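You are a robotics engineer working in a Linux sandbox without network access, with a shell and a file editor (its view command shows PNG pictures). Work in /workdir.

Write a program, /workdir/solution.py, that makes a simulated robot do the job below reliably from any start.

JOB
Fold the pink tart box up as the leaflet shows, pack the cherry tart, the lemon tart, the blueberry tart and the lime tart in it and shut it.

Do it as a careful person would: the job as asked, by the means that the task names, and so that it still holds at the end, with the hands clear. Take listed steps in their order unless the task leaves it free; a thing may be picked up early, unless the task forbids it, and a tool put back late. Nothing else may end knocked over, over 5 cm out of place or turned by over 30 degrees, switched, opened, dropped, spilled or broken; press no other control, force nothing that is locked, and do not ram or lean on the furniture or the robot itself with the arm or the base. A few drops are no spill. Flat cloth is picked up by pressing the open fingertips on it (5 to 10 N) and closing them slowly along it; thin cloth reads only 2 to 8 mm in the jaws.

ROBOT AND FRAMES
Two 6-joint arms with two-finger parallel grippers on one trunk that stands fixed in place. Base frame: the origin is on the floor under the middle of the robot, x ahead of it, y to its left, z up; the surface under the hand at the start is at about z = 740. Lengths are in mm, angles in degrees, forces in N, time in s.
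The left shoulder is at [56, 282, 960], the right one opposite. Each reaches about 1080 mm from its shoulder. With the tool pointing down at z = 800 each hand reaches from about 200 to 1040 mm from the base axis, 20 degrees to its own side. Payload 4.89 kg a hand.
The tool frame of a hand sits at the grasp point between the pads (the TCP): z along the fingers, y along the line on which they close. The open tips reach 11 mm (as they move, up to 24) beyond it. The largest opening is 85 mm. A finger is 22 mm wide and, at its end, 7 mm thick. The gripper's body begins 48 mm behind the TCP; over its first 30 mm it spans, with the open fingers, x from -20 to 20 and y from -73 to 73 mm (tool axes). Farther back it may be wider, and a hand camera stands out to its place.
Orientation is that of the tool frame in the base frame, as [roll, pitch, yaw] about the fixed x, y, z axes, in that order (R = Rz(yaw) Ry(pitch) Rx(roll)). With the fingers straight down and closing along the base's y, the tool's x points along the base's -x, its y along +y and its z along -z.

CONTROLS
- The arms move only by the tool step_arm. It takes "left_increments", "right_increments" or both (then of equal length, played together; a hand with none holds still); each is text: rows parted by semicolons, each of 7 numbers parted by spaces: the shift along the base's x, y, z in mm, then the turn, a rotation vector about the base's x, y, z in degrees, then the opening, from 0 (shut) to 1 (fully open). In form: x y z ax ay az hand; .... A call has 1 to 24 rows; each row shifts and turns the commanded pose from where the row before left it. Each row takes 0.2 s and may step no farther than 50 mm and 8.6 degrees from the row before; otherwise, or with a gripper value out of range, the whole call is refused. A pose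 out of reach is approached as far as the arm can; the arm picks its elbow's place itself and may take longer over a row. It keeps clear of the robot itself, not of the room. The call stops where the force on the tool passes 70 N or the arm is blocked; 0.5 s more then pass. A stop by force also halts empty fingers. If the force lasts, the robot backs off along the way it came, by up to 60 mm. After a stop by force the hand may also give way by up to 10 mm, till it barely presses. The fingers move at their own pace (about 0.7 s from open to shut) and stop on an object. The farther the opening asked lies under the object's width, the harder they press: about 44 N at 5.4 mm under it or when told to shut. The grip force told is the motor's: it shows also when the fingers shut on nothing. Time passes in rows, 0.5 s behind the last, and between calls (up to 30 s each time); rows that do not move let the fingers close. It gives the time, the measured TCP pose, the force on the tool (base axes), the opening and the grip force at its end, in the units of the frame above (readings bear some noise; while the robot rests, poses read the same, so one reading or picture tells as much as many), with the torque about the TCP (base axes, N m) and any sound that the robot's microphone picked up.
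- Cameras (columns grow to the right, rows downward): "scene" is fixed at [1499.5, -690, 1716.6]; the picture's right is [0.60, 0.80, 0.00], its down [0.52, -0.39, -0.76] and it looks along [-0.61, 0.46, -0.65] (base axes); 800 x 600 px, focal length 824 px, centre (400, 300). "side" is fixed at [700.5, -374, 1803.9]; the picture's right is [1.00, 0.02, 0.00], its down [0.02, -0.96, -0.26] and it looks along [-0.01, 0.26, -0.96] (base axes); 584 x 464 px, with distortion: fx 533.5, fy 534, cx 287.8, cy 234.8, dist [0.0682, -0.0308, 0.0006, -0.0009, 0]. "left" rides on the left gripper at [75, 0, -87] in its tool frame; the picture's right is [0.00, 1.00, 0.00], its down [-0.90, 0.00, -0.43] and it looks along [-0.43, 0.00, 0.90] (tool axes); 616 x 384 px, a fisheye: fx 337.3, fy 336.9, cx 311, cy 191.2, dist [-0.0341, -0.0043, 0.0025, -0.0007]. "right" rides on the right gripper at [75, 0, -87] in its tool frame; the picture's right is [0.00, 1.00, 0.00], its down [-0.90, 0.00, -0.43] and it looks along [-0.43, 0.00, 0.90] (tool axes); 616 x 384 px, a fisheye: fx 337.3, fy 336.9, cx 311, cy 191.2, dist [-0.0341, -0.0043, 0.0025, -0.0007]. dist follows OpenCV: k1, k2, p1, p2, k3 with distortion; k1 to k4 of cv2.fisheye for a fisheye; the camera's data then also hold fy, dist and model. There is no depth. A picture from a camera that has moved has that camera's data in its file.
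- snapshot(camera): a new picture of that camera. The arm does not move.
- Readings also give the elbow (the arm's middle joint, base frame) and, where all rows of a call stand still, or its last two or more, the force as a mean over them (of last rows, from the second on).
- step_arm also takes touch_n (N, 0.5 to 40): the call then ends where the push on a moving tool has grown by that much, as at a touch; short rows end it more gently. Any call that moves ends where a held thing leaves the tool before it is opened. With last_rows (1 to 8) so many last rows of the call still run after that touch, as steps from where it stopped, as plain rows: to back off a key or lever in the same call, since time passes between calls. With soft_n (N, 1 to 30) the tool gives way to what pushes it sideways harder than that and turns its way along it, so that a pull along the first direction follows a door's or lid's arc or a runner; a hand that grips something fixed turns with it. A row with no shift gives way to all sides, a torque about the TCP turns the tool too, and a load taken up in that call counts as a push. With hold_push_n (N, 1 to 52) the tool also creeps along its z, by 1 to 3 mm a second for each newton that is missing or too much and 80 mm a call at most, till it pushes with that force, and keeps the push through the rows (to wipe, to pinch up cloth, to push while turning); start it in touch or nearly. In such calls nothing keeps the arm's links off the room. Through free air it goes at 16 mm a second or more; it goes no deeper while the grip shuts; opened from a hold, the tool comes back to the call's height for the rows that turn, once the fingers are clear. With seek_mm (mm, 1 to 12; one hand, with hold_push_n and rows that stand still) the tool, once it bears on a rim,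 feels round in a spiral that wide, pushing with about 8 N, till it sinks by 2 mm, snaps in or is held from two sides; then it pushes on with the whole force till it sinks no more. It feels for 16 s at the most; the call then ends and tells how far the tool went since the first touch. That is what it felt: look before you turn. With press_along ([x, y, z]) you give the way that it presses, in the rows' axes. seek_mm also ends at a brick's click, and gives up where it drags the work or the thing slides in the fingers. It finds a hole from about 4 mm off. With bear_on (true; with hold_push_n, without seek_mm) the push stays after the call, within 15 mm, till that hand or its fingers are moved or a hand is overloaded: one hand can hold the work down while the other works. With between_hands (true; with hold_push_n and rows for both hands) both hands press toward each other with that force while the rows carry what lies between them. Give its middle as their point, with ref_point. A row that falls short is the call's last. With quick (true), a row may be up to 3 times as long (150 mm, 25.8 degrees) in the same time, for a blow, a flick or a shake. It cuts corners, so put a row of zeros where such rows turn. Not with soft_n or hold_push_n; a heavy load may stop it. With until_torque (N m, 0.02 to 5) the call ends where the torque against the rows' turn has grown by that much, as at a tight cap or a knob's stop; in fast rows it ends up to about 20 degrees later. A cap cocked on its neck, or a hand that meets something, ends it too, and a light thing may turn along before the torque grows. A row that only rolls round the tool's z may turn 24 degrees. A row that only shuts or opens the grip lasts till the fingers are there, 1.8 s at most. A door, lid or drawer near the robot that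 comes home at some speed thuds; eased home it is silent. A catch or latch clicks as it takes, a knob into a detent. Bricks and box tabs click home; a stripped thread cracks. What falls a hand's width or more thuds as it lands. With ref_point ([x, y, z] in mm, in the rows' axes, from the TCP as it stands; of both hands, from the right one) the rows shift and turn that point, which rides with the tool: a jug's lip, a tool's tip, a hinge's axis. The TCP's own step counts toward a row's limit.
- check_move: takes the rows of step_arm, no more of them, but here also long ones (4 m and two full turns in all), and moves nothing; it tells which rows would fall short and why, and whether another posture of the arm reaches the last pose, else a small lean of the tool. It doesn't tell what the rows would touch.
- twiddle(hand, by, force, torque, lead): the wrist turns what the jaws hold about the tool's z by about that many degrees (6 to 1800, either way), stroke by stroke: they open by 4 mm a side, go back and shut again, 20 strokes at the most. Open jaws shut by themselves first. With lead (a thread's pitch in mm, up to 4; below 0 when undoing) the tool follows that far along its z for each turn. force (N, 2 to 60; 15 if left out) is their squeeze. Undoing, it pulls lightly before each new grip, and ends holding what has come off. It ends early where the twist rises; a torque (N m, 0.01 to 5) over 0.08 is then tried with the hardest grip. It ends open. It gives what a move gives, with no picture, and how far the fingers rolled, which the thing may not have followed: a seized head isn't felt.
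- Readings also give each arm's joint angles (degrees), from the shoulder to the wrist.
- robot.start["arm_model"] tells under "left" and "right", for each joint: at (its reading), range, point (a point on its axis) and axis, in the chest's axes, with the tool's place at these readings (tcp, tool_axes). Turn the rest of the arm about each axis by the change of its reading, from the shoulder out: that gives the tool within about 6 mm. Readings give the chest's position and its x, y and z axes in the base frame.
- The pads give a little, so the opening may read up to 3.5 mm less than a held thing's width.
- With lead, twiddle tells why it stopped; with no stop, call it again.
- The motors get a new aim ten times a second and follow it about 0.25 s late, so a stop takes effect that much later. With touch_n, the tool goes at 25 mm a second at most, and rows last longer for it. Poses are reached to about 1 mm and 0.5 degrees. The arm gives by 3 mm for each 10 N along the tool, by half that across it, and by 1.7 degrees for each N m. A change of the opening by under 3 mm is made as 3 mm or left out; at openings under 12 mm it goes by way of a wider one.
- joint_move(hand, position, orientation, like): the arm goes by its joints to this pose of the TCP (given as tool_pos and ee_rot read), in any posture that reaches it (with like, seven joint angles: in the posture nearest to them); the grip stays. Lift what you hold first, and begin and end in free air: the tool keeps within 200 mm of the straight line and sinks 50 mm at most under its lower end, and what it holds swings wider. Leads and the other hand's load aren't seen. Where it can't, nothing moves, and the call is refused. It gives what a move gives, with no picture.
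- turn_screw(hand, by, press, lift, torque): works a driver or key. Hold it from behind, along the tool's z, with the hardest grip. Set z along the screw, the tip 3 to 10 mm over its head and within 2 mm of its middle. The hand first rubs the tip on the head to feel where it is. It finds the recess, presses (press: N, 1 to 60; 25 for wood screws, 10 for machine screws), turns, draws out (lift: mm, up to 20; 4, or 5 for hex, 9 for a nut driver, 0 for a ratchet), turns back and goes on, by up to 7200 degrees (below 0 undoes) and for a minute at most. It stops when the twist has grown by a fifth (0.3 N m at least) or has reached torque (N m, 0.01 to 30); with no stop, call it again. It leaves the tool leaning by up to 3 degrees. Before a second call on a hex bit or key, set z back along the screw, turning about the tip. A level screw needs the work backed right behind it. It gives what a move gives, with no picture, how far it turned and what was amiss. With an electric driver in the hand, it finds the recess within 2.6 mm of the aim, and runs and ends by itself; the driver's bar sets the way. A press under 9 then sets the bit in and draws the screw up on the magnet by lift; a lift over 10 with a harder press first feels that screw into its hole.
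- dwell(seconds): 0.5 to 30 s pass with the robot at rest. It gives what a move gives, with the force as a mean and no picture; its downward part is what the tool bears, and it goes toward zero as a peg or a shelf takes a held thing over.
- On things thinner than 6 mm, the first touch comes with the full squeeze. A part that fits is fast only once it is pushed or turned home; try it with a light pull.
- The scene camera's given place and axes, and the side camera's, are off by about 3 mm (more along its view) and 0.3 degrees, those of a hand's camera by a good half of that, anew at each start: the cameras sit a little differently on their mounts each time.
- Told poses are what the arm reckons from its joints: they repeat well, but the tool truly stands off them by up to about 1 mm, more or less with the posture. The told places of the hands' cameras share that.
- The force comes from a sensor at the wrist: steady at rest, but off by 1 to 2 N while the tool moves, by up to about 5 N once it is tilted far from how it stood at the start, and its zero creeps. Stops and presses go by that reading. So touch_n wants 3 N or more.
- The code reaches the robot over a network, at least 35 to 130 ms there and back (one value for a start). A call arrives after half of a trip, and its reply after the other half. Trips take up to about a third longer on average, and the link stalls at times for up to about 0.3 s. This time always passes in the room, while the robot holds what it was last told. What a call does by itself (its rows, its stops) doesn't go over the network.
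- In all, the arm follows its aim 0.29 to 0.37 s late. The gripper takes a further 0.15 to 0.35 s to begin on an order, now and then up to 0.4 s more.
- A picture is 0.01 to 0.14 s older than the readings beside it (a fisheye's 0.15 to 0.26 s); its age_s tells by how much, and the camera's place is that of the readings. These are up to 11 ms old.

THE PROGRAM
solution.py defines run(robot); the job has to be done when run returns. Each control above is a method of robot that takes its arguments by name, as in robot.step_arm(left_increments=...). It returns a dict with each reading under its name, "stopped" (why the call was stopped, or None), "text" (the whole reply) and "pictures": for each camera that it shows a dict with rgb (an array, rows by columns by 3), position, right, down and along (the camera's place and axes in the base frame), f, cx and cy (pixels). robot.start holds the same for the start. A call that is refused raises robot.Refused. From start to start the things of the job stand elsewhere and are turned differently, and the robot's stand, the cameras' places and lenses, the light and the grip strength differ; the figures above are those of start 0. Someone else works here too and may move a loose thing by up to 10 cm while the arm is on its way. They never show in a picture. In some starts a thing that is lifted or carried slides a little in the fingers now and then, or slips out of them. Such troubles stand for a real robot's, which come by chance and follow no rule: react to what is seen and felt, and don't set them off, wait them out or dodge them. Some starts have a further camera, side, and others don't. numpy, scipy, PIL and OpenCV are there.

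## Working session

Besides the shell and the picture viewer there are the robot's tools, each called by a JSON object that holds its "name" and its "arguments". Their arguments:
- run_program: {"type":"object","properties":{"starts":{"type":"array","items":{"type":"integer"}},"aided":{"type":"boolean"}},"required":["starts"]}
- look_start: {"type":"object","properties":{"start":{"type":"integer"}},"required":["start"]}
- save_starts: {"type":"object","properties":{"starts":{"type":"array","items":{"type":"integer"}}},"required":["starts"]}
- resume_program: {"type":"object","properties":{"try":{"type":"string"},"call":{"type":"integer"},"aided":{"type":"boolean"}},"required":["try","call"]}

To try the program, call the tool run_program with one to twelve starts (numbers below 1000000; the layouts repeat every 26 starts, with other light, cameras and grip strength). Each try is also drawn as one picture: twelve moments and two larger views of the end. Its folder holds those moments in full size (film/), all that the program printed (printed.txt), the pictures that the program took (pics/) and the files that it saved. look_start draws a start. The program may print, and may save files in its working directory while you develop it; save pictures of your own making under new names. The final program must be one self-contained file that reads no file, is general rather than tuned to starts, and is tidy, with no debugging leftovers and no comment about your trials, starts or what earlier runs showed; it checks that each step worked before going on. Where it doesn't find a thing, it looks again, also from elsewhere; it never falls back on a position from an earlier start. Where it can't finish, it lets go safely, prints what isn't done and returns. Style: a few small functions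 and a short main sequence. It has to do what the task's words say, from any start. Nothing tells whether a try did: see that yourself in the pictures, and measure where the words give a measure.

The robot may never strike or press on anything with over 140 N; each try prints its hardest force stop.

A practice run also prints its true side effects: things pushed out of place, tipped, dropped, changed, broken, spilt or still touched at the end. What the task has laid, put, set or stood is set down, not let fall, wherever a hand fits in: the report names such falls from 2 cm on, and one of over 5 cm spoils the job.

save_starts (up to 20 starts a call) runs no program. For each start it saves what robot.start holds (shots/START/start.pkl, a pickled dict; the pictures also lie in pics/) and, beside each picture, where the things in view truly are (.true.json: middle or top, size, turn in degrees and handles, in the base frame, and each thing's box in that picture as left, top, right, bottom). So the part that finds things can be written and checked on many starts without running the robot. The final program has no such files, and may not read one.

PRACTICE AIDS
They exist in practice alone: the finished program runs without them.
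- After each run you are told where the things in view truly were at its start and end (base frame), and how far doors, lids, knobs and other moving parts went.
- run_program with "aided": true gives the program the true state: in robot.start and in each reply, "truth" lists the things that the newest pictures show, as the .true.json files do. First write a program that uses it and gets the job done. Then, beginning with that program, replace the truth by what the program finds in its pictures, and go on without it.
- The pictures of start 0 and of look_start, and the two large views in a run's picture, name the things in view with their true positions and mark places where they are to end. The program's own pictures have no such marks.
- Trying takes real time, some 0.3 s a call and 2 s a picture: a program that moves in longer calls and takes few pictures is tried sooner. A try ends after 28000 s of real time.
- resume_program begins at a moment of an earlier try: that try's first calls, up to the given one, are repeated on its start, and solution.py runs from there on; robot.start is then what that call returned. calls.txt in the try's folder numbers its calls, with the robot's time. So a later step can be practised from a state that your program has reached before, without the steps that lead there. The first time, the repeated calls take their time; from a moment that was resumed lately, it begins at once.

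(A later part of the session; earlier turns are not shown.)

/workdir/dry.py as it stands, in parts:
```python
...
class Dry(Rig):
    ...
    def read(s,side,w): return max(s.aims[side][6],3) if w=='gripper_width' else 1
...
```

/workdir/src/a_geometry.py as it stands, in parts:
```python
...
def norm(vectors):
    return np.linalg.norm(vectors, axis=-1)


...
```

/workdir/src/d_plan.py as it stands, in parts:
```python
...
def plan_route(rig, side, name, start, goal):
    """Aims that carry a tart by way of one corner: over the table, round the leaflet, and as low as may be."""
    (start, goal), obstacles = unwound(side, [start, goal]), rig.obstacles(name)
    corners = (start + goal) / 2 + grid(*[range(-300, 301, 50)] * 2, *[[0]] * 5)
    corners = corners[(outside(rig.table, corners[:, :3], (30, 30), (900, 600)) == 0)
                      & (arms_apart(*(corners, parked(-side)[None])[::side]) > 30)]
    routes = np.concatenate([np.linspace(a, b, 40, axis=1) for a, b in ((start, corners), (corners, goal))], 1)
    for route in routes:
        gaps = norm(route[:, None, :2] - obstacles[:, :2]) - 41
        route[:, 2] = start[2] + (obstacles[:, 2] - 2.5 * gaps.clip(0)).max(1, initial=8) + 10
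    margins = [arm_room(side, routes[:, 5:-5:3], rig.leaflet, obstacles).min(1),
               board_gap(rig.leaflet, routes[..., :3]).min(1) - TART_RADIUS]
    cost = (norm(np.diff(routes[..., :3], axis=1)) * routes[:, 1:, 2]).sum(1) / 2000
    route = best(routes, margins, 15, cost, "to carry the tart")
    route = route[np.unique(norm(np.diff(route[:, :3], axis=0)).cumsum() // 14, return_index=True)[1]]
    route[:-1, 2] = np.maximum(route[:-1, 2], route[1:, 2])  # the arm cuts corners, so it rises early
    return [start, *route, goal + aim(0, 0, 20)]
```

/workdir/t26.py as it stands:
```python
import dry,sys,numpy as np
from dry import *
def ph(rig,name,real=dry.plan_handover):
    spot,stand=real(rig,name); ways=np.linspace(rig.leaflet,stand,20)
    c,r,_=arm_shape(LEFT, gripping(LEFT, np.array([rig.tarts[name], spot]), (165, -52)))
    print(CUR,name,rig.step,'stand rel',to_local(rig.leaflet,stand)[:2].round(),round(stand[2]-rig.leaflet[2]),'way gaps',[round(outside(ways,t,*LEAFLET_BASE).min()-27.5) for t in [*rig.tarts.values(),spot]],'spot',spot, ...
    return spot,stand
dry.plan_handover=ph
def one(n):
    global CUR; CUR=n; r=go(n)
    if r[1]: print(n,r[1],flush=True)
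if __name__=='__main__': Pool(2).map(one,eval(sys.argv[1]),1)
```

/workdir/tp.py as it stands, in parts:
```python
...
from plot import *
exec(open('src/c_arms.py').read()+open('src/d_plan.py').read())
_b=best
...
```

```bash
cd /workdir && cat src/h_fold.py; cat harness.py; cat dry.py; cat t33.py
```

```text
# ---------------------------------------------------------------- folding

FINGER = 11  # half a finger's width


def bear_on(rig, side, pose, force=45):
    rig.approach(side, pose)
    rig.holder, rig.holding_force, rig.presses = side, force, 0
    rig.press()


def spread(side, u, v=40):
    """Wide open fingertips just over the card."""
    return beside(side, u, v * side, -1, 10, opening=85)


def ready_box(rig):
    """Find the box. If it or the leaflet has been moved, bring it to where both hands get at it."""
    seen = fit_leaflet(rig, locate_box(rig))
    if seen is not None and apart(seen, rig.leaflet) > 40:
        locate_leaflet(rig)
        rig.work_pose = plan_work_pose(rig.table, rig.leaflet)
    if rig.stops:
        stage_tarts(rig)
    elif apart(rig.box, rig.work_pose) > 25:
        rig.stops = [rig.work_pose]
        attempt(rig, haul)
        rig.stops = []


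def hold(rig, side, pose):
    """Hold the box down with one hand, while the other stands by."""
    ready_box(rig)
    pose = plan_hold(rig, side, pose)
    standby = above(-side, placed(rig.frame, beside(-side, pose[0], -140 * side, 0)), LOW + 40)
    for hand in (RIGHT, LEFT):
        if hand == side:
            bear_on(rig, hand, pose)
        else:
            rig.travel(hand, standby)
    check_unmoved(rig, -side)
    rig.move(-side, [standby - aim(0, 0, 40)])


def feel_edge(rig, side, at, length):
    """Set shut fingers on the table by a panel's free edge, and correct the box's place if that edge is felt.
    at(r, z) is the aim with the fingers' side r from the crease. Gives the height at which they catch the edge."""
    out, seen = (at(1, 0) - at(0, 0))[:3], rig.box
    rig.approach(side, at(length + 10, 7), 0)
    idle = rig.force(side)
    overhang = -to_local(rig.table, placed(rig.frame, at(length - FINGER, 0))[:3])[:2].min()
    floor = rig.tip(side)[2] + 0.2 if rig.work(side, [at(length + 10, -8)], 1.5, touch_n=3) else -2 * (overhang > 8)
    rig.take_measured_aim(side)
    if floor > 2.3:
        raise Failed("the fingers came down on the card")
    for _ in range(3):
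        rig.work(side, [at(length + gap, floor + 0.3) for gap in (10, 3)] + [at(length - 4, floor)] * 3, 4)
        gap = (to_local(rig.frame, rig.tip(side)) - at(length - 0.5, 0)[:3]) @ out
        rig.box = to_world(rig.frame, gap * out + vec(0, 0, rig.box[2]))
        P('edge', round(gap, 1), 'floor', round(floor, 1), 'over', round(overhang))
        if (rig.force(side) - idle) @ out > 3:
            return floor
    rig.box = seen
    return floor


def pry(rig, side, at, length, floor, bite, angle):
    """Slide along the table against a panel's edge, and draw that up by friction."""
    radius, angles = length - bite, [*np.linspace(0, angle, 2 + angle // 5), angle, angle]
    rig.work(side, [at(r, floor - 1) for r in (length + 5, length + 4, length, radius, radius)]
             + [at(radius * cos(a), floor + radius * sin(a)) for a in angles], 8)


def crease(rig, side, name, angle, yaw):
    """Bend a flat panel to an angle. It springs back to about half of that."""
    _, hinge, out, corners = PANELS[name]
    length = ((corners - vec(*hinge)) @ out).max()
    at = lambda r, z: aim(*hinge + vec(*out) * (r + FINGER), z, yaw)
    floor = feel_edge(rig, side, at, length)
    z = max(floor, -0.5) + CARD / 2
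    for bite in (7.5, 9, 10.5):
        pry(rig, side, at, length, floor, bite, 42)
        held = rig.force(side)
        rig.work(side, [at(length + gap, z + up) for gap, up in ((9, 26), (9, 7), (9, 0), (5, 0), (2, 0))], 8)
        idle = rig.force(side)
        if (held - idle)[:2] @ out > 5:
            break
        P('!! pry slipped', name, bite)
    rig.work(side, [at((length - 1) * cos(a) + 1.5 * sin(a), z + (length - 1) * (sin(a) - sin(14)))
                    for a in np.linspace(14, 90, 12)])
    if (rig.force(side) - idle)[:2] @ out < 1:
        raise Failed(f"the fingers slid off the {name}")
    r = 0.77 * length
    over = [at(r * cos(a) + 1.5 * sin(a), z + r * sin(a) - 1.5 * cos(a)) for a in np.arange(angle, 90, -11)]
    rig.work(side, over[::-1] + over[:1] * 2)
    rig.work(side, [pose + aim(0, 0, 1.5) for pose in over[::2]] + [at(30, r), at(38, 60), at(38, LOW)], 12)


def fold_side(rig, side):
    name = f"{HAND[side if rig.frame[2] == rig.box[2] else -side]} side"
    if name not in rig.folds:
        hold(rig, -side, spread(-side, 0))
        crease(rig, side, f"{HAND[side]} side", 152, -90 * side)
        confirm(rig, {name: 74})


def haul(rig):
    """Take the blank by its raised side and slide it to where it is folded."""
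    wall = LEFT if "left side" in rig.folds else RIGHT
    locate_box(rig)
    stage_tarts(rig)
    while rig.stops:
        paths = placed(slide(rig.box, rig.stops[0]), [[aim(0, wall * SIDE_V, 22, yaw)] for yaw in (0, 180)])
        path = best(paths, [arm_room(RIGHT, paths, rig.leaflet).min(1)], 100, 0, "to slide the blank")
        rig.travel(RIGHT, path[0] + aim(*to_world(rig.box * vec(0, 0, 1), [0, 6 * wall, 0]), opening=45))
        rig.set_jaws(RIGHT, 0)
        rig.wait()
        if rig.read(RIGHT, "gripper_width") < 1:
            raise Failed("the side wall is not in the jaws")
        rig.move(RIGHT, path, 12)
        rig.set_jaws(RIGHT, 45)
        rig.box = rig.stops[0]
        locate_box(rig)
        if apart(rig.box, rig.stops[0]) > 15:
            raise Failed("the blank has slid astray")
        rig.stops.pop(0)


def bend_ear(rig, side, end, first, last, wall):
    """Sweep the front (end -1) or back ear of a side wall inward, from one angle to another."""
    up, inward, lengthwise = vec(0, side * cos(wall), sin(wall)), vec(0, -side * sin(wall), cos(wall)), vec(end, 0, 0)

    def at(angle, height=26):
        along, behind = cos(angle) * lengthwise + sin(angle) * inward, sin(angle) * lengthwise - cos(angle) * inward
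        finger = CARD / 2 + FINGER * abs(cos(angle)) + 7 * abs(sin(angle))
        return beside(side, *vec(end * EAR_U, side * SIDE_V, CARD / 2) + height * up + 38 * along + finger * behind, 5)

    rig.approach(side, at(first) + aim(0, 12 * side, 0))
    rig.work(side, [at(a) for a in np.linspace(first, last, 18)])
    rig.work(side, [at(a) for a in np.linspace(last, 60, 6)] + [at(60, LOW)])


def stand_up(rig, side):
    """Lever a side wall upright by pressing on its back ear. Its front ear then springs against the front wall."""
    at = lambda v, z: aim(95, v * side, z, -158, (8, 7 - 7 * side))
    rig.approach(LEFT, at(62, 68))
    rig.work(LEFT, [at(61, 59), at(53, 54)] + [at(45, 47.5)] * 4, 3)
    rig.work(LEFT, [at(52, 66)], 4)
    rig.rise(LEFT)


def fold_ears(rig, side):
    hold(rig, -side, spread(-side, 0))
    for end in (1, -1):
        bend_ear(rig, side, end, -35, 158, 85)
    rig.approach(side, beside(side, 0, 125 * side, 40))  # the ears have drawn the wall outward
    rig.work(side, [beside(side, 0, v * side, 40) for v in (92, 92, 92, 92, 110)], 8)
    confirm(rig, {f"{HAND[side]} {end} ear": 76 for end in ("front", "back")}, -side)


def raise_front(rig):
    """Pry the inner wall's edge up, get under it and push the front wall upright."""
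    length = 55.5
    at = lambda r, z: aim(FRONT_U - WALL - r - FINGER, 0, z)
    rig.approach(RIGHT, aim(-150, -50, 30))
    floor = feel_edge(rig, RIGHT, at, length)
    for bite, angle in ((5, 10), (3.5, 78)):
        pry(rig, RIGHT, at, length, floor, bite, angle)
        rig.work(RIGHT, [at(length * cos(a) + 6, floor + length * sin(a)) for a in np.linspace(angle, 0, 4)[:-1]]
                 + [at(length + 7, floor + z) for z in (3, 0.3)], 8)
    idle = rig.force(RIGHT)
    way = lambda angle: vec(-cos(angle), 0, sin(angle))
    under = lambda point, lean: beside(RIGHT, *point + 5.5 * way(-lean), 0, -lean)
    hinge = vec(FRONT_U, 0, CARD / 2)
    card = lambda wall, bend, r: hinge + WALL * way(wall) + r * way(wall + bend) + 2 * way(wall + bend - 90)
    rig.work(RIGHT, [at(length + 10, 8), under(vec(-200, 0, 20), 0), under(vec(-178, 0, 10), 30)], 12)
    rig.work(RIGHT, [under(card(0, bend, 55) - 27 * way(60), 30) for bend in (40, 50, 60)], 6)
    rig.work(RIGHT, [under(card(wall, 60, 28), 30 - wall / 3) for wall in np.linspace(10, 91, 9)], 8)
    rig.work(RIGHT, [beside(RIGHT, -72, 0, 61, 0, -8)] * 3, 4)
    if (rig.force(RIGHT) - idle)[2] < 2.5:
        raise Failed("the front wall is not under the fingers")


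def roll_front(rig):
    """Roll the inner wall over the ears and down to the floor."""
    roll = [(-69, 57, 0), (-66, 52, 0), (-64, 47, 0), (-63, 42, 0), (-62, 36, 3), (-62, 31, 6), (-63, 27, 9),
            (-63, 22, 12), (-61, 15, 15), (-59, 8, 18)]
    for part in (roll[:4], roll[4:]):
        rig.work(RIGHT, [beside(RIGHT, u, 0, z, lean / 2, lean) for u, z, lean in part for _ in range(2)], 4)
        if rig.force(RIGHT)[2] > 28:
            raise Failed("an ear props the inner wall up")


def push_foot(rig):
    """Push the inner wall's foot toward the slots till it goes no farther. Gives the fingers' place."""
    at, foot = lambda u: beside(RIGHT, u, 0, 9, 9, 18), -58
    for limit in (33, 35, 38, 41):
        rig.work(RIGHT, [at(foot + 1)] * 3, 4)
        for u in foot - np.arange(10, 40, 3):
            rig.work(RIGHT, [at(u)] * 2, 4)
            if rig.force(RIGHT)[0] > limit:
                break
        last, foot = foot, to_local(rig.box, rig.tip(RIGHT))[0]
        if last - 3 < foot < -62 or foot < -95:
            break
    return foot


def lock_front(rig):
    """Bring the inner wall's tabs to their slots and press them home, till both have clicked."""
    rig.clicks = 0
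    for _ in range(3):
        foot = push_foot(rig)
        rig.work(RIGHT, [beside(RIGHT, foot + 16, 0, 18, 6, 12), beside(RIGHT, foot + 13, 0, 75, 10),
                         beside(RIGHT, foot - 12.5, 0, 70)], 15)
        rig.work(RIGHT, [beside(RIGHT, foot - 12.5, 0, 40)] * 3, 3)
        rig.rise(RIGHT)
        if rig.clicks >= 2:
            return
        rig.approach(RIGHT, beside(RIGHT, -52, 0, 20, 9, 12))
    raise Failed("the tabs did not click")


def fold_front(rig):
    backing = beside(LEFT, 66, -3, 12, 19, 13)
    hold(rig, LEFT, backing)
    raise_front(rig)
    for side in (LEFT, RIGHT):
        stand_up(rig, side)
    bear_on(rig, LEFT, backing, 50)
    roll_front(rig)
    lock_front(rig)
    rig.folds.update({f"{hand} {part}": 90 for hand in HAND.values() for part in ("side", "front ear")})
    rig.folds.update({"front": 90, "inner wall": 180})


def fold_wing(rig, side):
    """Crease a wing, and the back ear once more, hard enough that both stay square."""
    hold(rig, -side, spread(-side, 202))
    crease(rig, side, f"{HAND[side]} wing", 188, -90 * side)
    bend_ear(rig, side, 1, 50, 176, 89)
    rig.folds[f"{HAND[side]} back ear"] = 90
    confirm(rig, {f"{HAND[side]} wing": 92})


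def fold_flap(rig):
    """Crease the flap only lightly: its spring holds the lid shut."""
    hold(rig, LEFT, spread(LEFT, 190, 25))
    crease(rig, RIGHT, "flap", 97, 180)
    rig.approach(RIGHT, beside(RIGHT, 250, -140, LOW))
    confirm(rig, {"flap": 50})


def on_lid(back, lid, along, off, v=0):
    """The point that lies along the lid from its crease and off its inner face, for these two angles."""
    slope = back + lid
    return vec(BACK_U + WALL * cos(back) + along * cos(slope) - off * sin(slope), v,
               CARD / 2 + WALL * sin(back) + along * sin(slope) + off * cos(slope))


def raise_back(rig):
    """Crease the back wall by lifting the lid by a wing."""
    at = lambda angle, off=16, opening=0: aim(*on_lid(angle, 0, 85, off, -76), 0, (25 - angle, 0), opening)
    hold(rig, LEFT, beside(LEFT, -20, 25, 12, 10))
    rig.approach(RIGHT, at(0, opening=30))
    rig.work(RIGHT, [at(0)] * 6 + [at(a) for a in range(5, 91, 5)])
    rig.work(RIGHT, [at(a) for a in range(90, 49, -8)] + [at(50, opening=30)] * 5 + [at(50, 80, 30)])
    confirm(rig, {"back": 28})


def lies_at(rig, u, v):
    """Whether a tart is seen at about this place in the box."""
    view, near = locate_box(rig)[0], vec(1.1 * u, 1.1 * v, CARD) + grid(*[range(-12, 13, 2)] * 2, [0])
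    P('packed', likeness(view, to_world(rig.box, near)).max())
    return likeness(view, to_world(rig.box, near)).max() > FAINT


def pack(rig, name, u, v):
    if not lies_at(rig, u, v):
        ready_box(rig)
        grip = hover_over(rig, RIGHT, name)
        place = to_world(rig.box, [u, v, CARD])
        goals = tart_aims(place, rig.box[2] + bearing(vec(u, v)) + vec(0, 180), grip[1]) - aim(0, 0, 0, opening=10)
        carry(rig, RIGHT, name, grip, goals[abs(wrap(goals[:, 5] - swing(RIGHT, goals))).argmin()])
        if not lies_at(rig, u, v):
            raise Failed(f"the {name} tart is not in its place")
    del rig.tarts[name]
    rig.packed.append(to_world(rig.box, [u, v, 0]))


def shut(rig):
    """Sweep the lid over with the right hand, while the left backs the box and then tucks the flap in."""
    behind = lambda angle, gap=0: aim(*on_lid(angle, 0, LID, 0) + vec(FINGER + 1.5 + gap, 0, -26))
    before = lambda u, z, lean: aim(u - FINGER * cos(lean), 0, z, 0, (-lean, max(lean - 20, 0)))
    standby = aim(-110, 110, LOW)

    def on_top(angle, along, up=0):
        k = np.clip((angle - 35) / 30, 0, 1)
        return aim(*on_lid(90, angle, along, -CARD / 2) + vec(8 - 5 * k, 0, up - 2 * k), 90 * k, (0, -10 * k))

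    if "lid" not in rig.folds:
        ready_box(rig)
    rig.approach(RIGHT, behind(12, 35), 190)
    rig.work(RIGHT, [behind(12, 10)])
    rig.approach(LEFT, standby)
    if "lid" not in rig.folds:
        check_unmoved(rig, LEFT)
    rig.folds.update(back=90, lid=90, flap=90)
    rig.work(LEFT, [before(-100, 80, 30), before(-100, 35, 30), before(-95, 35, 30), before(-91, 35, 30)], 20)
    rig.work(RIGHT, [behind(a) for a in range(14, 90, 5)])
    rig.work(RIGHT, [on_top(a, np.interp(a, (30, 45, 65), (136, 100, 45))) for a in range(4, 70, 5)])
    rig.work(LEFT, [before(-125, 40, 30), before(-125, 60, 8)])
    rig.work(LEFT, [before(-73, 60, 8)] * 3, 4)
    rig.work(RIGHT, [on_top(76, 45)] * 3, 2)
    rig.work(LEFT, [before(-73, 57, 25)] * 2, 2)
    rig.work(RIGHT, [on_top(88, 45)] * 3, 2)
    rig.work(LEFT, [before(-110, 64, 25), standby], 20)
    rig.work(RIGHT, [on_top(88, 45, 25), on_top(88, 140, 20)])
    rig.work(RIGHT, [on_top(90, 140, -10)], 3, touch_n=5)
    check_shut(rig)

# ======== dev harness
import pickle as _pk, sys as _sys, traceback as _tb
WORLD=np.zeros(3); _LOG=open('log.txt','w'); TR={}; FRESH=set(); PICS=[]; _seen=set(); VERB=[1]; HF=[]
def _s(x):
    if isinstance(x,dict): return ' '.join(k[:3]+':'+_s(v) for k,v in x.items())
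    if isinstance(x,(tuple,list)) or isinstance(x,np.ndarray) and x.ndim: return '('+' '.join(map(_s,x))+')'
    return '%.4g'%round(float(x),2) if isinstance(x,(float,np.floating,np.ndarray)) else str(x)
def P(*a,**k): print(*map(_s,a),**k,file=_LOG,flush=True)
_f=lambda v,k=0:' '.join('%.*f'%(k,x) for x in v)
_ab=lambda n:''.join(x[0] for x in n.split())
def tbox(): b=TR['box']; return vec(*b['centre'][:2],b['yaw']+90)
def ttart(n): return vec(*TR[n+' tart']['centre'][:2],0)
class Spy:
    n=0; rig=None
    def __init__(s,robot): s.r=robot; s.start=robot.start; s.Refused=robot.Refused; s.upd(s.start)
    def upd(s,r):
        FRESH.clear()
        for t in r.get('truth',[]):
            n=t['name'].replace('pink tart box','').strip() or 'box'; TR[n]=t; FRESH.add(n)
    def __getattr__(s,name):
        def call(**k):
            r=getattr(s.r,name)(**k); Spy.n+=1; s.upd(r)
            st=[f for f in _tb.extract_stack()[:-1] if f.name not in('move','work','<listcomp>','<lambda>')]
            if name=='snapshot': PICS.append((Spy.n,k['camera'],st[-2].name,r['pictures'][k['camera']],dict(TR)))
            if name=='step_arm':
                rig=_sys._getframe(1).f_locals['self']; rig.reading=r; side=_sys._getframe(1).f_locals['side']; Spy.rig=rig
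                if rig.holder==-side: HF.append(round(norm(rig.force(-side))))
                ex=[l[:160] for l in r['text'].split('\n') if not l.startswith(('t:','left_','right_','chest','left joints','right joints','stops so','hardest')) and ('as was asked' not in l) and 'touch_n' not in k]
                if r.get('heard'): ex.append(r['heard'])
                if ex and st[-1].name!='set_jaws' or VERB[0] and st[-1].name not in('rise','travel','set_jaws','carry','follow'):
                    fr=rig.box if rig.box is not None and _sys._getframe(2).f_code.co_name=='work' else WORLD
                    o=[Spy.n,st[-1].name,f"{HAND[side][0]}[{_f(to_local(fr,rig.tip(side)),1)}] w{rig.read(side,'gripper_width'):.0f}/{rig.read(side,'finger_force'):.1f} F[{_f(to_local(fr*vec(0,0,1),rig.read(side,'contact_force')))}]"]
                    if rig.holder==-side: o+=['H[%s|%s]'%(_f(rig.force(-side)),_f(to_local(fr,rig.tip(-side)),1))]
                    if 'box' in TR and fr is not WORLD:
                        o+=['|',_f([*to_local(fr,tbox())[:2],wrap(tbox()[2]-fr[2])]),'t%d'%TR['box']['tilt'] if TR['box']['tilt']>2 else '']
                        for n,t in sorted(TR.items()):
                            if 'now' in t and n in FRESH and abs(t['now']-_last.get(n,0))>2.5: o.append(f"{_ab(n)}={t['now']:.0f}"); _last[n]=t['now']
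                    P(*o,*ex)
            return r
        return call
_last={}; STATE={}; RESUME=None; UNTIL=None; QUIET=()
_attempt=attempt; _print=print
def print(*a,**k):
    _print(*a,**k)
    if not k: P('!!',Spy.n,*a)
def attempt(rig,step,*a):
    global RESUME
    if _sys._getframe(1).f_code.co_name!='run': return _attempt(rig,step,*a)
    if RESUME: Spy.n,k0,st=_pk.loads(RESUME); rig.__dict__.update(st); RESUME=None; attempt.k0=k0
    k=attempt.k=getattr(attempt,'k',-1)+1
    if k<getattr(attempt,'k0',0): return True
    STATE[k]=_pk.dumps((Spy.n,k,{x:y for x,y in rig.__dict__.items() if x not in('robot','reading')}),2); n0=Spy.n
    if UNTIL is not None and k>=UNTIL: return True
    VERB[0]=step.__name__ in QUIET.split() if isinstance(QUIET,str) else step.__name__ not in QUIET
    ok=_attempt(rig,step,*a)
    if Spy.n>n0: P('==',k,step.__name__,*a[:1],'from',n0,'t=%d'%rig.reading['t'],'H%d-%d'%(min(HF),max(HF)) if HF else '',*[f"{_ab(n)}={t['now']:.0f}" for n,t in sorted(TR.items()) if 'now' in t and abs(t['now']-_rest.get(n,0))>1.5])
    HF.clear(); _rest.update({n:t['now'] for n,t in TR.items() if 'now' in t})
    return ok
_rest={}
def run(robot,_main=run):
    try: (globals().get('dev') or _main)(Spy(robot))
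    except Exception: P(_tb.format_exc()[-900:])
    finally: _pk.dump(PICS,open('pics.pkl','wb')); _pk.dump(STATE,open('state.pkl','wb')); P('calls',Spy.n)
"""offline dry run: ideal robot, truth instead of vision; reports the least margins per step"""
import pickle,sys,glob,traceback
from multiprocessing import Pool
TR={}; P=lambda *a,**k:0
exec(''.join(open(f).read() for f in sorted(glob.glob('src/*.py'))))
SRC=''.join(open(f).read() for f in sorted(glob.glob('src/*.py'))).split('\n')
L=pickle.load(open('layouts.pkl','rb'))
class R: Refused=KeyError; start={}
class Dry(Rig):
    def take_measured_aim(s,side): pass
    def tip(s,side): return s.aims[side][:3].copy()
    def wait(s,*a): pass
    def look(s,*c): return [0]
    def read(s,side,w): return max(s.aims[side][6],3) if w=='gripper_width' else 1
    def press(s): pass
    def force(s,side):
        f=sys._getframe(1); s.clicks=2
        if 'idle =' in SRC[f.f_lineno-1]: return vec(0,0,0)
        if f.f_code.co_name=='push_foot': return vec(50,0,0)
        return vec(*f.f_locals['out'][:2],0)*9 if 'out' in f.f_locals else vec(0,0,10)
    def move(s,side,aims,step=35,**o):
        path=[s.aims[side]]
        for g in unwound(side,aims):
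            c=g-path[-1]; path+=list(np.linspace(path[-1],g,2+int(max(norm(c[:3])/30,norm(c[3:6])/7)))[1:])
        path=np.array(path); s.aims[side]=path[-1]; fn=[f.name for f in traceback.extract_stack() if f.name not in('move','work','approach')][-2:]
        c,r,sp=arm_shape(side,path); cur=[f.f_locals['name'] for f,_ in traceback.walk_stack(sys._getframe()) if f.f_code.co_name in('put_aside','pack','hand_over')]; ob=s.obstacles(cur[0]) if cur else np.concatenate([t+TART_RINGS[4] for t in s.tarts.values()]+[np.zeros((1,3))-999])
        for k,m in (('reach',np.min(sp)),('leaf',(board_gap(s.leaflet,c)-r).min()),('arms',arms_apart(*(path,s.aims[-side][None])[::side]).min()),('obst',(KDTree(ob).query(c)[0]-r).min())):
            key=(s.step,k)
            if m<s.M.get(key,(99,))[0]: s.M[key]=(m,HAND[side][0],fn[-1] if fn[-1] not in('travel','rise') else '/'.join(fn))
        return False
def go(n):
    tb,b,l,T=L[n]; g=globals(); rig=Dry(R); rig.M={}; out=[]
    rig.table,rig.box,rig.leaflet,rig.tarts=tb,b.copy(),l,dict(T)
    try: rig.work_pose=plan_work_pose(tb,l)
    except Failed as e: return n,[e],{}
    rig.stops=plan_hauls(tb,b,rig.work_pose)
    g['fit_box']=lambda rig,v:rig.box.copy(); g['update_tarts']=lambda rig,*a:set(rig.tarts); g['fit']=lambda *a:(rig.leaflet,1); g['contrast']=lambda *a:[1]; g['likeness']=lambda *a:np.ones((1,1))
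    def conf(rig,f,s=RIGHT): overview(rig,s); rig.folds.update(f)
    def fe(rig,side,at,length): rig.approach(side,at(length+10,0),0); return 0
    def sq(rig,side): rig.aims[side][6]=TART_GRIP
    def cx(rig,side,pose,real=g.setdefault('_coax',coax)):
        real(rig,side,pose); nm=min(rig.tarts,key=lambda k:norm(rig.tarts[k]-pose[:3])); d=(rig.tarts[nm]-shoulder(side))*vec(1,1,0); out.append(f'coax {HAND[side]} {norm(d):.0f}'); rig.tarts[nm]=rig.tarts[nm]-28*d/norm(d)
    g['coax']=cx
    seq=itertools.cycle([False,True]); g['squeeze']=sq; g['lies_at']=lambda rig,u,v:(overview(rig),next(seq))[1]
    g['confirm']=conf; g['check_shut']=overview; g['feel_edge']=fe
    for st,*a in STEPS[1:]:
        rig.step=st.__name__+''.join(str(x)[:3] for x in a[:1]); rig.cur=a[0] if a else None; rig.tartstep=rig.cur in PLACES
        try:
            if st is true_up: overview(rig,LEFT)
            else: st(rig,*a)
        except Failed as e:
            out.append(f'FAIL {rig.step} {e}')
            break
    return n,out,rig.M
if __name__=='__main__':
    lim=dict(reach=1,leaf=3,arms=float(sys.argv[1]),obst=0); agg={}
    for n,out,M in Pool(2).map(go,eval(sys.argv[2]) if len(sys.argv)>2 else range(26),1):
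        if out: print(n,*out)
        for (st,k),(m,h,fn) in M.items():
            if m<lim[k] and fn!='move_leaflet': agg.setdefault((k,st,h,fn),[]).append((round(m),n))
    for k,v in sorted(agg.items()): print(*k,len(v),*['%d:%d'%x[::-1] for x in sorted(v)[:7]])
import dry,sys,numpy as np
from dry import *
def pr(rig,side,name,start,goal,real=dry.plan_route):
    r=real(rig,side,name,start,goal)
    if rig.step.startswith('pack'): print(name,len(r),' '.join('%d,%d,%d'%tuple(p) for p in to_local(rig.box,np.array(r)[:,:3])),'yaw',round(r[0][5]),round(r[-1][5]))
    return r
dry.plan_route=pr
for n in eval(sys.argv[1]): go(n)
```

```bash
cd /workdir && OMP_NUM_THREADS=1 python3 t33.py '(0,21,9)' | cut -c1-420
```

```text
cherry 29 -181,216,2 -181,216,20 -169,209,20 -157,202,20 -145,195,20 -133,188,20 -121,181,20 -109,174,20 -100,169,30 -91,164,30 -79,157,30 -66,150,30 -63,143,31 -61,134,42 -60,129,54 -59,125,65 -58,115,66 -55,101,66 -52,87,66 -50,73,66 -47,60,66 -45,46,66 -42,32,62 -40,18,56 -38,8,52 -36,-5,46 -33,-19,39 -31,-28,38 -30,-33,25 yaw 65 39
lemon 35 -224,301,2 -224,301,20 -215,292,20 -207,282,20 -197,270,20 -188,261,20 -178,249,20 -169,239,20 -159,228,20 -153,219,20 -143,206,20 -138,199,20 -128,186,20 -118,173,20 -113,166,20 -103,153,20 -93,139,36 -88,133,53 -83,126,65 -78,120,66 -68,106,66 -59,93,66 -54,86,66 -44,73,66 -34,60,65 -29,53,65 -19,40,65 -14,33,50 -4,20,30 0,13,30 10,0,30 20,-13,30 25,-19,33 30,-26,33 34,-33,25 yaw 51 -51
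blueberry 29 -266,174,2 -266,174,20 -254,171,20 -241,168,20 -228,165,20 -215,162,20 -202,159,20 -189,157,20 -177,154,20 -157,149,20 -145,146,20 -132,143,20 -119,141,20 -106,138,30 -93,135,35 -87,133,40 -74,130,47 -61,127,54 -48,124,61 -36,122,65 -23,119,65 -11,109,65 -4,98,65 3,85,65 9,74,65 17,61,65 24,50,65 31,39,65 34,32,25 yaw 67 35
lime 20 -39,206,2 -39,206,20 -42,195,20 -46,180,20 -49,166,20 -52,155,20 -56,140,24 -57,136,43 -59,129,52 -60,125,65 -63,114,66 -67,100,66 -70,89,66 -74,74,66 -74,60,66 -62,53,66 -50,45,66 -40,39,65 -33,34,54 -30,32,25 yaw 59 -55
cherry 30 -176,253,2 -176,253,20 -174,243,20 -172,227,20 -170,217,20 -167,201,20 -165,186,20 -163,175,20 -160,160,20 -158,144,20 -156,134,20 -153,118,20 -151,103,20 -149,92,21 -146,77,26 -145,66,32 -142,51,39 -139,49,54 -133,44,66 -125,38,66 -113,29,66 -102,20,66 -91,12,66 -79,3,66 -68,-4,66 -59,-11,66 -48,-20,66 -42,-24,61 -33,-30,45 -30,-32,25 yaw -30 35
lemon 34 -256,195,2 -256,195,20 -248,186,20 -241,176,20 -231,164,20 -224,154,20 -214,141,20 -206,132,20 -196,119,20 -189,109,20 -179,96,20 -172,87,20 -162,74,20 -154,68,27 -144,63,40 -139,60,53 -134,57,65 -129,55,66 -114,47,66 -104,41,66 -89,33,66 -79,28,66 -69,23,66 -54,15,66 -44,9,66 -39,7,55 -34,4,42 -24,0,30 -14,-6,30 0,-14,30 10,-19,30 20,-24,43 30,-30,43 34,-33,25 yaw 65 -55
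blueberry 33 -222,325,2 -222,325,20 -216,318,20 -206,307,20 -196,295,20 -186,284,20 -179,277,20 -169,265,20 -159,254,20 -149,243,20 -140,231,20 -133,224,20 -123,213,20 -113,201,20 -103,190,20 -93,179,20 -87,171,20 -77,160,20 -67,149,21 -57,138,30 -54,134,40 -50,130,58 -44,123,65 -37,115,65 -27,104,65 -17,93,65 -11,85,65 -1,74,65 8,63,65 18,51,65 28,40,65 31,36,59 34,32,25 yaw 65 32
lime 23 88,207,2 88,207,20 77,215,20 65,223,20 57,228,20 50,213,20 45,203,20 39,188,20 34,178,20 27,163,20 21,148,20 16,138,32 14,133,45 12,128,58 9,123,65 5,113,65 -1,98,65 -6,88,65 -12,73,65 -17,63,65 -24,48,65 -28,38,62 -31,33,25 yaw 50 -59
cherry 27 -254,197,2 -254,197,20 -243,188,20 -233,179,20 -223,170,20 -212,160,20 -203,149,20 -193,139,20 -184,129,20 -174,119,20 -165,109,20 -155,99,20 -145,88,33 -141,83,47 -136,78,66 -126,68,66 -117,58,66 -107,48,66 -98,38,66 -88,27,66 -78,17,66 -69,7,66 -59,-2,66 -50,-12,66 -45,-17,66 -40,-22,57 -30,-32,25 yaw 69 31
lemon 31 -270,109,2 -270,109,20 -259,100,20 -249,92,20 -238,83,20 -227,74,20 -217,66,20 -206,57,20 -195,48,20 -184,40,20 -174,31,20 -166,24,20 -150,20,25 -145,18,39 -140,17,52 -135,15,66 -124,12,66 -109,8,66 -99,5,66 -83,1,66 -68,-3,66 -57,-6,66 -47,-9,66 -42,-10,61 -37,-12,48 -21,-16,30 -11,-19,30 4,-24,34 14,-27,42 24,-30,42 35,-32,25 yaw 64 -59
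blueberry 33 -298,278,2 -298,278,20 -290,271,20 -279,262,20 -268,253,20 -257,244,20 -247,235,20 -236,226,20 -225,217,20 -214,208,20 -204,199,20 -193,190,20 -181,182,20 -169,174,20 -158,166,20 -146,158,20 -134,150,20 -123,142,20 -111,133,34 -105,129,49 -99,125,65 -87,117,66 -76,109,66 -64,101,66 -52,93,66 -41,85,65 -29,77,65 -17,69,65 -5,61,65 5,53,65 17,45,65 23,41,65 35,33,25 yaw 49 28
lime 29 247,226,2 247,226,20 234,221,20 221,216,20 208,211,20 195,206,20 185,200,20 173,191,20 162,182,20 151,174,20 139,165,20 128,156,20 116,147,20 111,143,20 99,134,34 94,130,49 88,125,62 82,121,65 77,116,65 65,107,65 54,99,65 42,90,65 31,81,65 20,72,65 8,63,65 -2,55,65 -13,46,65 -25,37,61 -31,32,25 yaw 44 -62
```

```bash
cd /workdir && cat ed.py && python3 - <<'E'
from ed import *
s=open('src/d_plan.py').read()
s=s.replace("cost = (norm(np.diff(routes[..., :3], axis=1)) * routes[:, 1:, 2]).sum(1) / 2000","cost = (norm(np.diff(routes[..., :2], axis=1)) * routes[:, 1:, 2] ** 2).sum(1) / 60000")
open('src/d_plan.py','w').write(s)
E
OMP_NUM_THREADS=1 python3 t33.py '(0,21,9)' | cut -c1-420; time OMP_NUM_THREADS=1 python3 dry.py 5; OMP_NUM_THREADS=1 python3 t26.py '(0,5)'
```

```text
def sub(f,a,b):
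    import glob
    f=glob.glob('/workdir/src/%s*.py'%f)[0]; s=open(f).read(); assert a in s,(f,a); open(f,'w').write(s.replace(a,b))
def func(f,name,new):
    """replace a top-level function"""
    import glob,re
    f=glob.glob('/workdir/src/%s*.py'%f)[0]; s=open(f).read(); i=s.index('def %s('%name); m=re.search(r'\n\n\n\S|\n*\Z',s[i:])
    open(f,'w').write(s[:i]+new.strip('\n')+s[i+m.start():])
cherry 34 -181,216,2 -181,216,20 -169,212,20 -156,207,20 -143,202,20 -130,197,20 -117,193,27 -108,189,30 -96,185,30 -83,180,30 -70,175,30 -57,171,30 -44,166,30 -31,161,30 -18,156,30 -15,145,30 -16,136,38 -16,131,50 -16,126,65 -17,116,65 -19,102,65 -20,87,65 -21,73,65 -22,58,65 -24,44,65 -24,39,65 -25,34,54 -25,24,29 -26,20,24 -27,5,28 -28,-8,31 -30,-23,38 -30,-28,38 -30,-33,25 yaw 65 39
lemon 35 -224,301,2 -224,301,20 -215,292,20 -207,282,20 -197,270,20 -188,261,20 -178,249,20 -169,239,20 -159,228,20 -153,219,20 -143,206,20 -138,199,20 -128,186,20 -118,173,20 -113,166,20 -103,153,20 -93,139,36 -88,133,53 -83,126,65 -78,120,66 -68,106,66 -59,93,66 -54,86,66 -44,73,66 -34,60,65 -29,53,65 -19,40,65 -14,33,50 -4,20,30 0,13,30 10,0,30 20,-13,30 25,-19,33 30,-26,33 34,-33,25 yaw 51 -51
blueberry 33 -266,174,2 -266,174,20 -254,174,20 -241,173,20 -229,173,20 -217,173,20 -198,172,20 -185,172,20 -173,171,20 -160,171,20 -142,170,20 -129,170,20 -117,170,20 -104,169,30 -92,169,30 -79,168,30 -61,168,30 -48,167,30 -36,167,30 -22,163,30 -16,150,30 -13,143,30 -10,136,43 -7,129,52 -5,125,65 -1,115,65 4,101,65 10,88,65 15,77,65 21,63,65 27,50,65 31,39,65 34,32,25 yaw 67 35
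lime 27 -39,206,2 -39,206,20 -27,209,20 -13,213,20 0,217,20 13,221,20 27,226,20 40,230,20 50,232,20 43,217,20 39,207,20 33,191,20 27,176,20 23,166,20 16,150,20 12,140,28 10,135,41 8,130,54 6,125,65 2,114,65 -3,99,65 -8,89,65 -14,73,65 -18,63,65 -24,48,65 -28,38,62 -30,32,25 yaw 59 -55
cherry 35 -176,253,2 -176,253,20 -176,240,20 -177,226,20 -177,213,20 -177,200,20 -177,186,20 -178,173,20 -178,159,20 -178,146,20 -178,133,20 -178,119,20 -179,106,20 -179,86,20 -179,72,20 -180,59,20 -180,45,20 -180,32,20 -180,18,20 -180,5,20 -177,-8,20 -165,-10,20 -150,-13,23 -146,-13,42 -138,-15,52 -135,-15,66 -123,-17,66 -111,-19,66 -96,-22,66 -84,-24,66 -69,-26,66 -57,-28,66 -46,-30,66 -38,-31,55 -30,-32,25 yaw -30
lemon 35 -256,195,2 -256,195,20 -250,187,20 -242,173,20 -234,160,20 -228,151,20 -220,138,20 -212,124,20 -206,115,20 -198,102,20 -190,89,20 -185,80,20 -176,66,20 -168,53,20 -163,44,20 -154,31,20 -149,22,27 -144,20,39 -139,19,63 -130,16,66 -121,13,66 -106,9,66 -92,5,66 -78,1,66 -64,-3,66 -54,-6,66 -45,-8,66 -40,-10,57 -35,-11,45 -21,-15,30 -7,-20,30 6,-24,35 16,-27,43 25,-30,43 34,-33,25 yaw 65 -55
blueberry 33 -222,325,2 -222,325,20 -216,318,20 -206,307,20 -196,295,20 -186,284,20 -179,277,20 -169,265,20 -159,254,20 -149,243,20 -140,231,20 -133,224,20 -123,213,20 -113,201,20 -103,190,20 -93,179,20 -87,171,20 -77,160,20 -67,149,21 -57,138,30 -54,134,40 -50,130,58 -44,123,65 -37,115,65 -27,104,65 -17,93,65 -11,85,65 -1,74,65 8,63,65 18,51,65 28,40,65 31,36,59 34,32,25 yaw 65 32
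lime 23 88,207,2 88,207,20 77,215,20 65,223,20 57,228,20 50,213,20 45,203,20 39,188,20 34,178,20 27,163,20 21,148,20 16,138,32 14,133,45 12,128,58 9,123,65 5,113,65 -1,98,65 -6,88,65 -12,73,65 -17,63,65 -24,48,65 -28,38,62 -31,33,25 yaw 50 -59
cherry 40 -254,197,2 -254,197,20 -242,198,20 -230,199,20 -213,201,20 -201,202,20 -189,203,20 -172,205,20 -160,206,20 -148,207,20 -130,209,20 -119,210,20 -101,211,20 -89,212,20 -78,214,20 -60,215,20 -48,216,20 -36,217,20 -25,212,20 -25,199,20 -25,186,20 -26,173,20 -26,160,20 -26,141,28 -27,134,44 -27,128,65 -27,115,65 -27,102,65 -28,89,65 -28,76,65 -28,57,65 -29,44,65 -29,38,62 -29,31,46 -29,25,30 -29,12,30 -30,0,31 -
lemon 31 -270,109,2 -270,109,20 -259,100,20 -249,92,20 -238,83,20 -227,74,20 -217,66,20 -206,57,20 -195,48,20 -184,40,20 -174,31,20 -166,24,20 -150,20,25 -145,18,39 -140,17,52 -135,15,66 -124,12,66 -109,8,66 -99,5,66 -83,1,66 -68,-3,66 -57,-6,66 -47,-9,66 -42,-10,61 -37,-12,48 -21,-16,30 -11,-19,30 4,-24,34 14,-27,42 24,-30,42 35,-32,25 yaw 64 -59
blueberry 45 -298,278,2 -298,278,20 -295,271,20 -289,255,20 -284,240,20 -281,233,20 -275,218,20 -269,203,20 -264,188,20 -261,180,20 -255,165,20 -250,150,20 -244,135,20 -241,127,20 -235,112,20 -230,97,20 -224,82,20 -221,74,20 -215,59,20 -210,44,20 -204,29,20 -201,22,20 -196,7,20 -190,-8,20 -181,-14,20 -170,-11,20 -153,-8,20 -147,-6,34 -141,-5,48 -136,-4,63 -130,-3,66 -119,0,66 -101,3,66 -90,5,66 -73,9,66 -62,11,66 -50
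lime 33 247,226,2 247,226,20 234,226,20 221,226,20 208,226,20 191,226,20 178,226,20 166,226,20 149,226,20 136,226,20 123,226,20 110,226,20 93,226,20 81,226,20 75,216,20 66,201,20 60,191,20 52,176,20 46,166,20 37,151,20 32,142,23 29,137,36 26,132,49 23,127,65 17,117,65 9,102,65 3,92,65 -2,82,65 -10,67,65 -16,57,65 -25,42,65 -28,37,61 -31,32,25 yaw 44 -62
2 coax right 1102
25 coax right 1092
5 lime stage_tarts stand rel [  40. -340.] -5 way gaps [25, 82, 105, 182, 63] spot [965. 153.   3.] 1071 [252. -89.   3.] arm 22 blank gap 0
0 blueberry stage_tarts stand rel [   0. -260.] 0 way gaps [135, 73, 198, 64, 140] spot [1024.   46.    3.] 1071 [364. 140.   3.] arm 38 blank gap 21
real	4m9.284s
user	6m34.497s
sys	1m10.858s
```

```bash
cd /workdir && Q="'all'" ./R - 0
```

```text
(no output)
```

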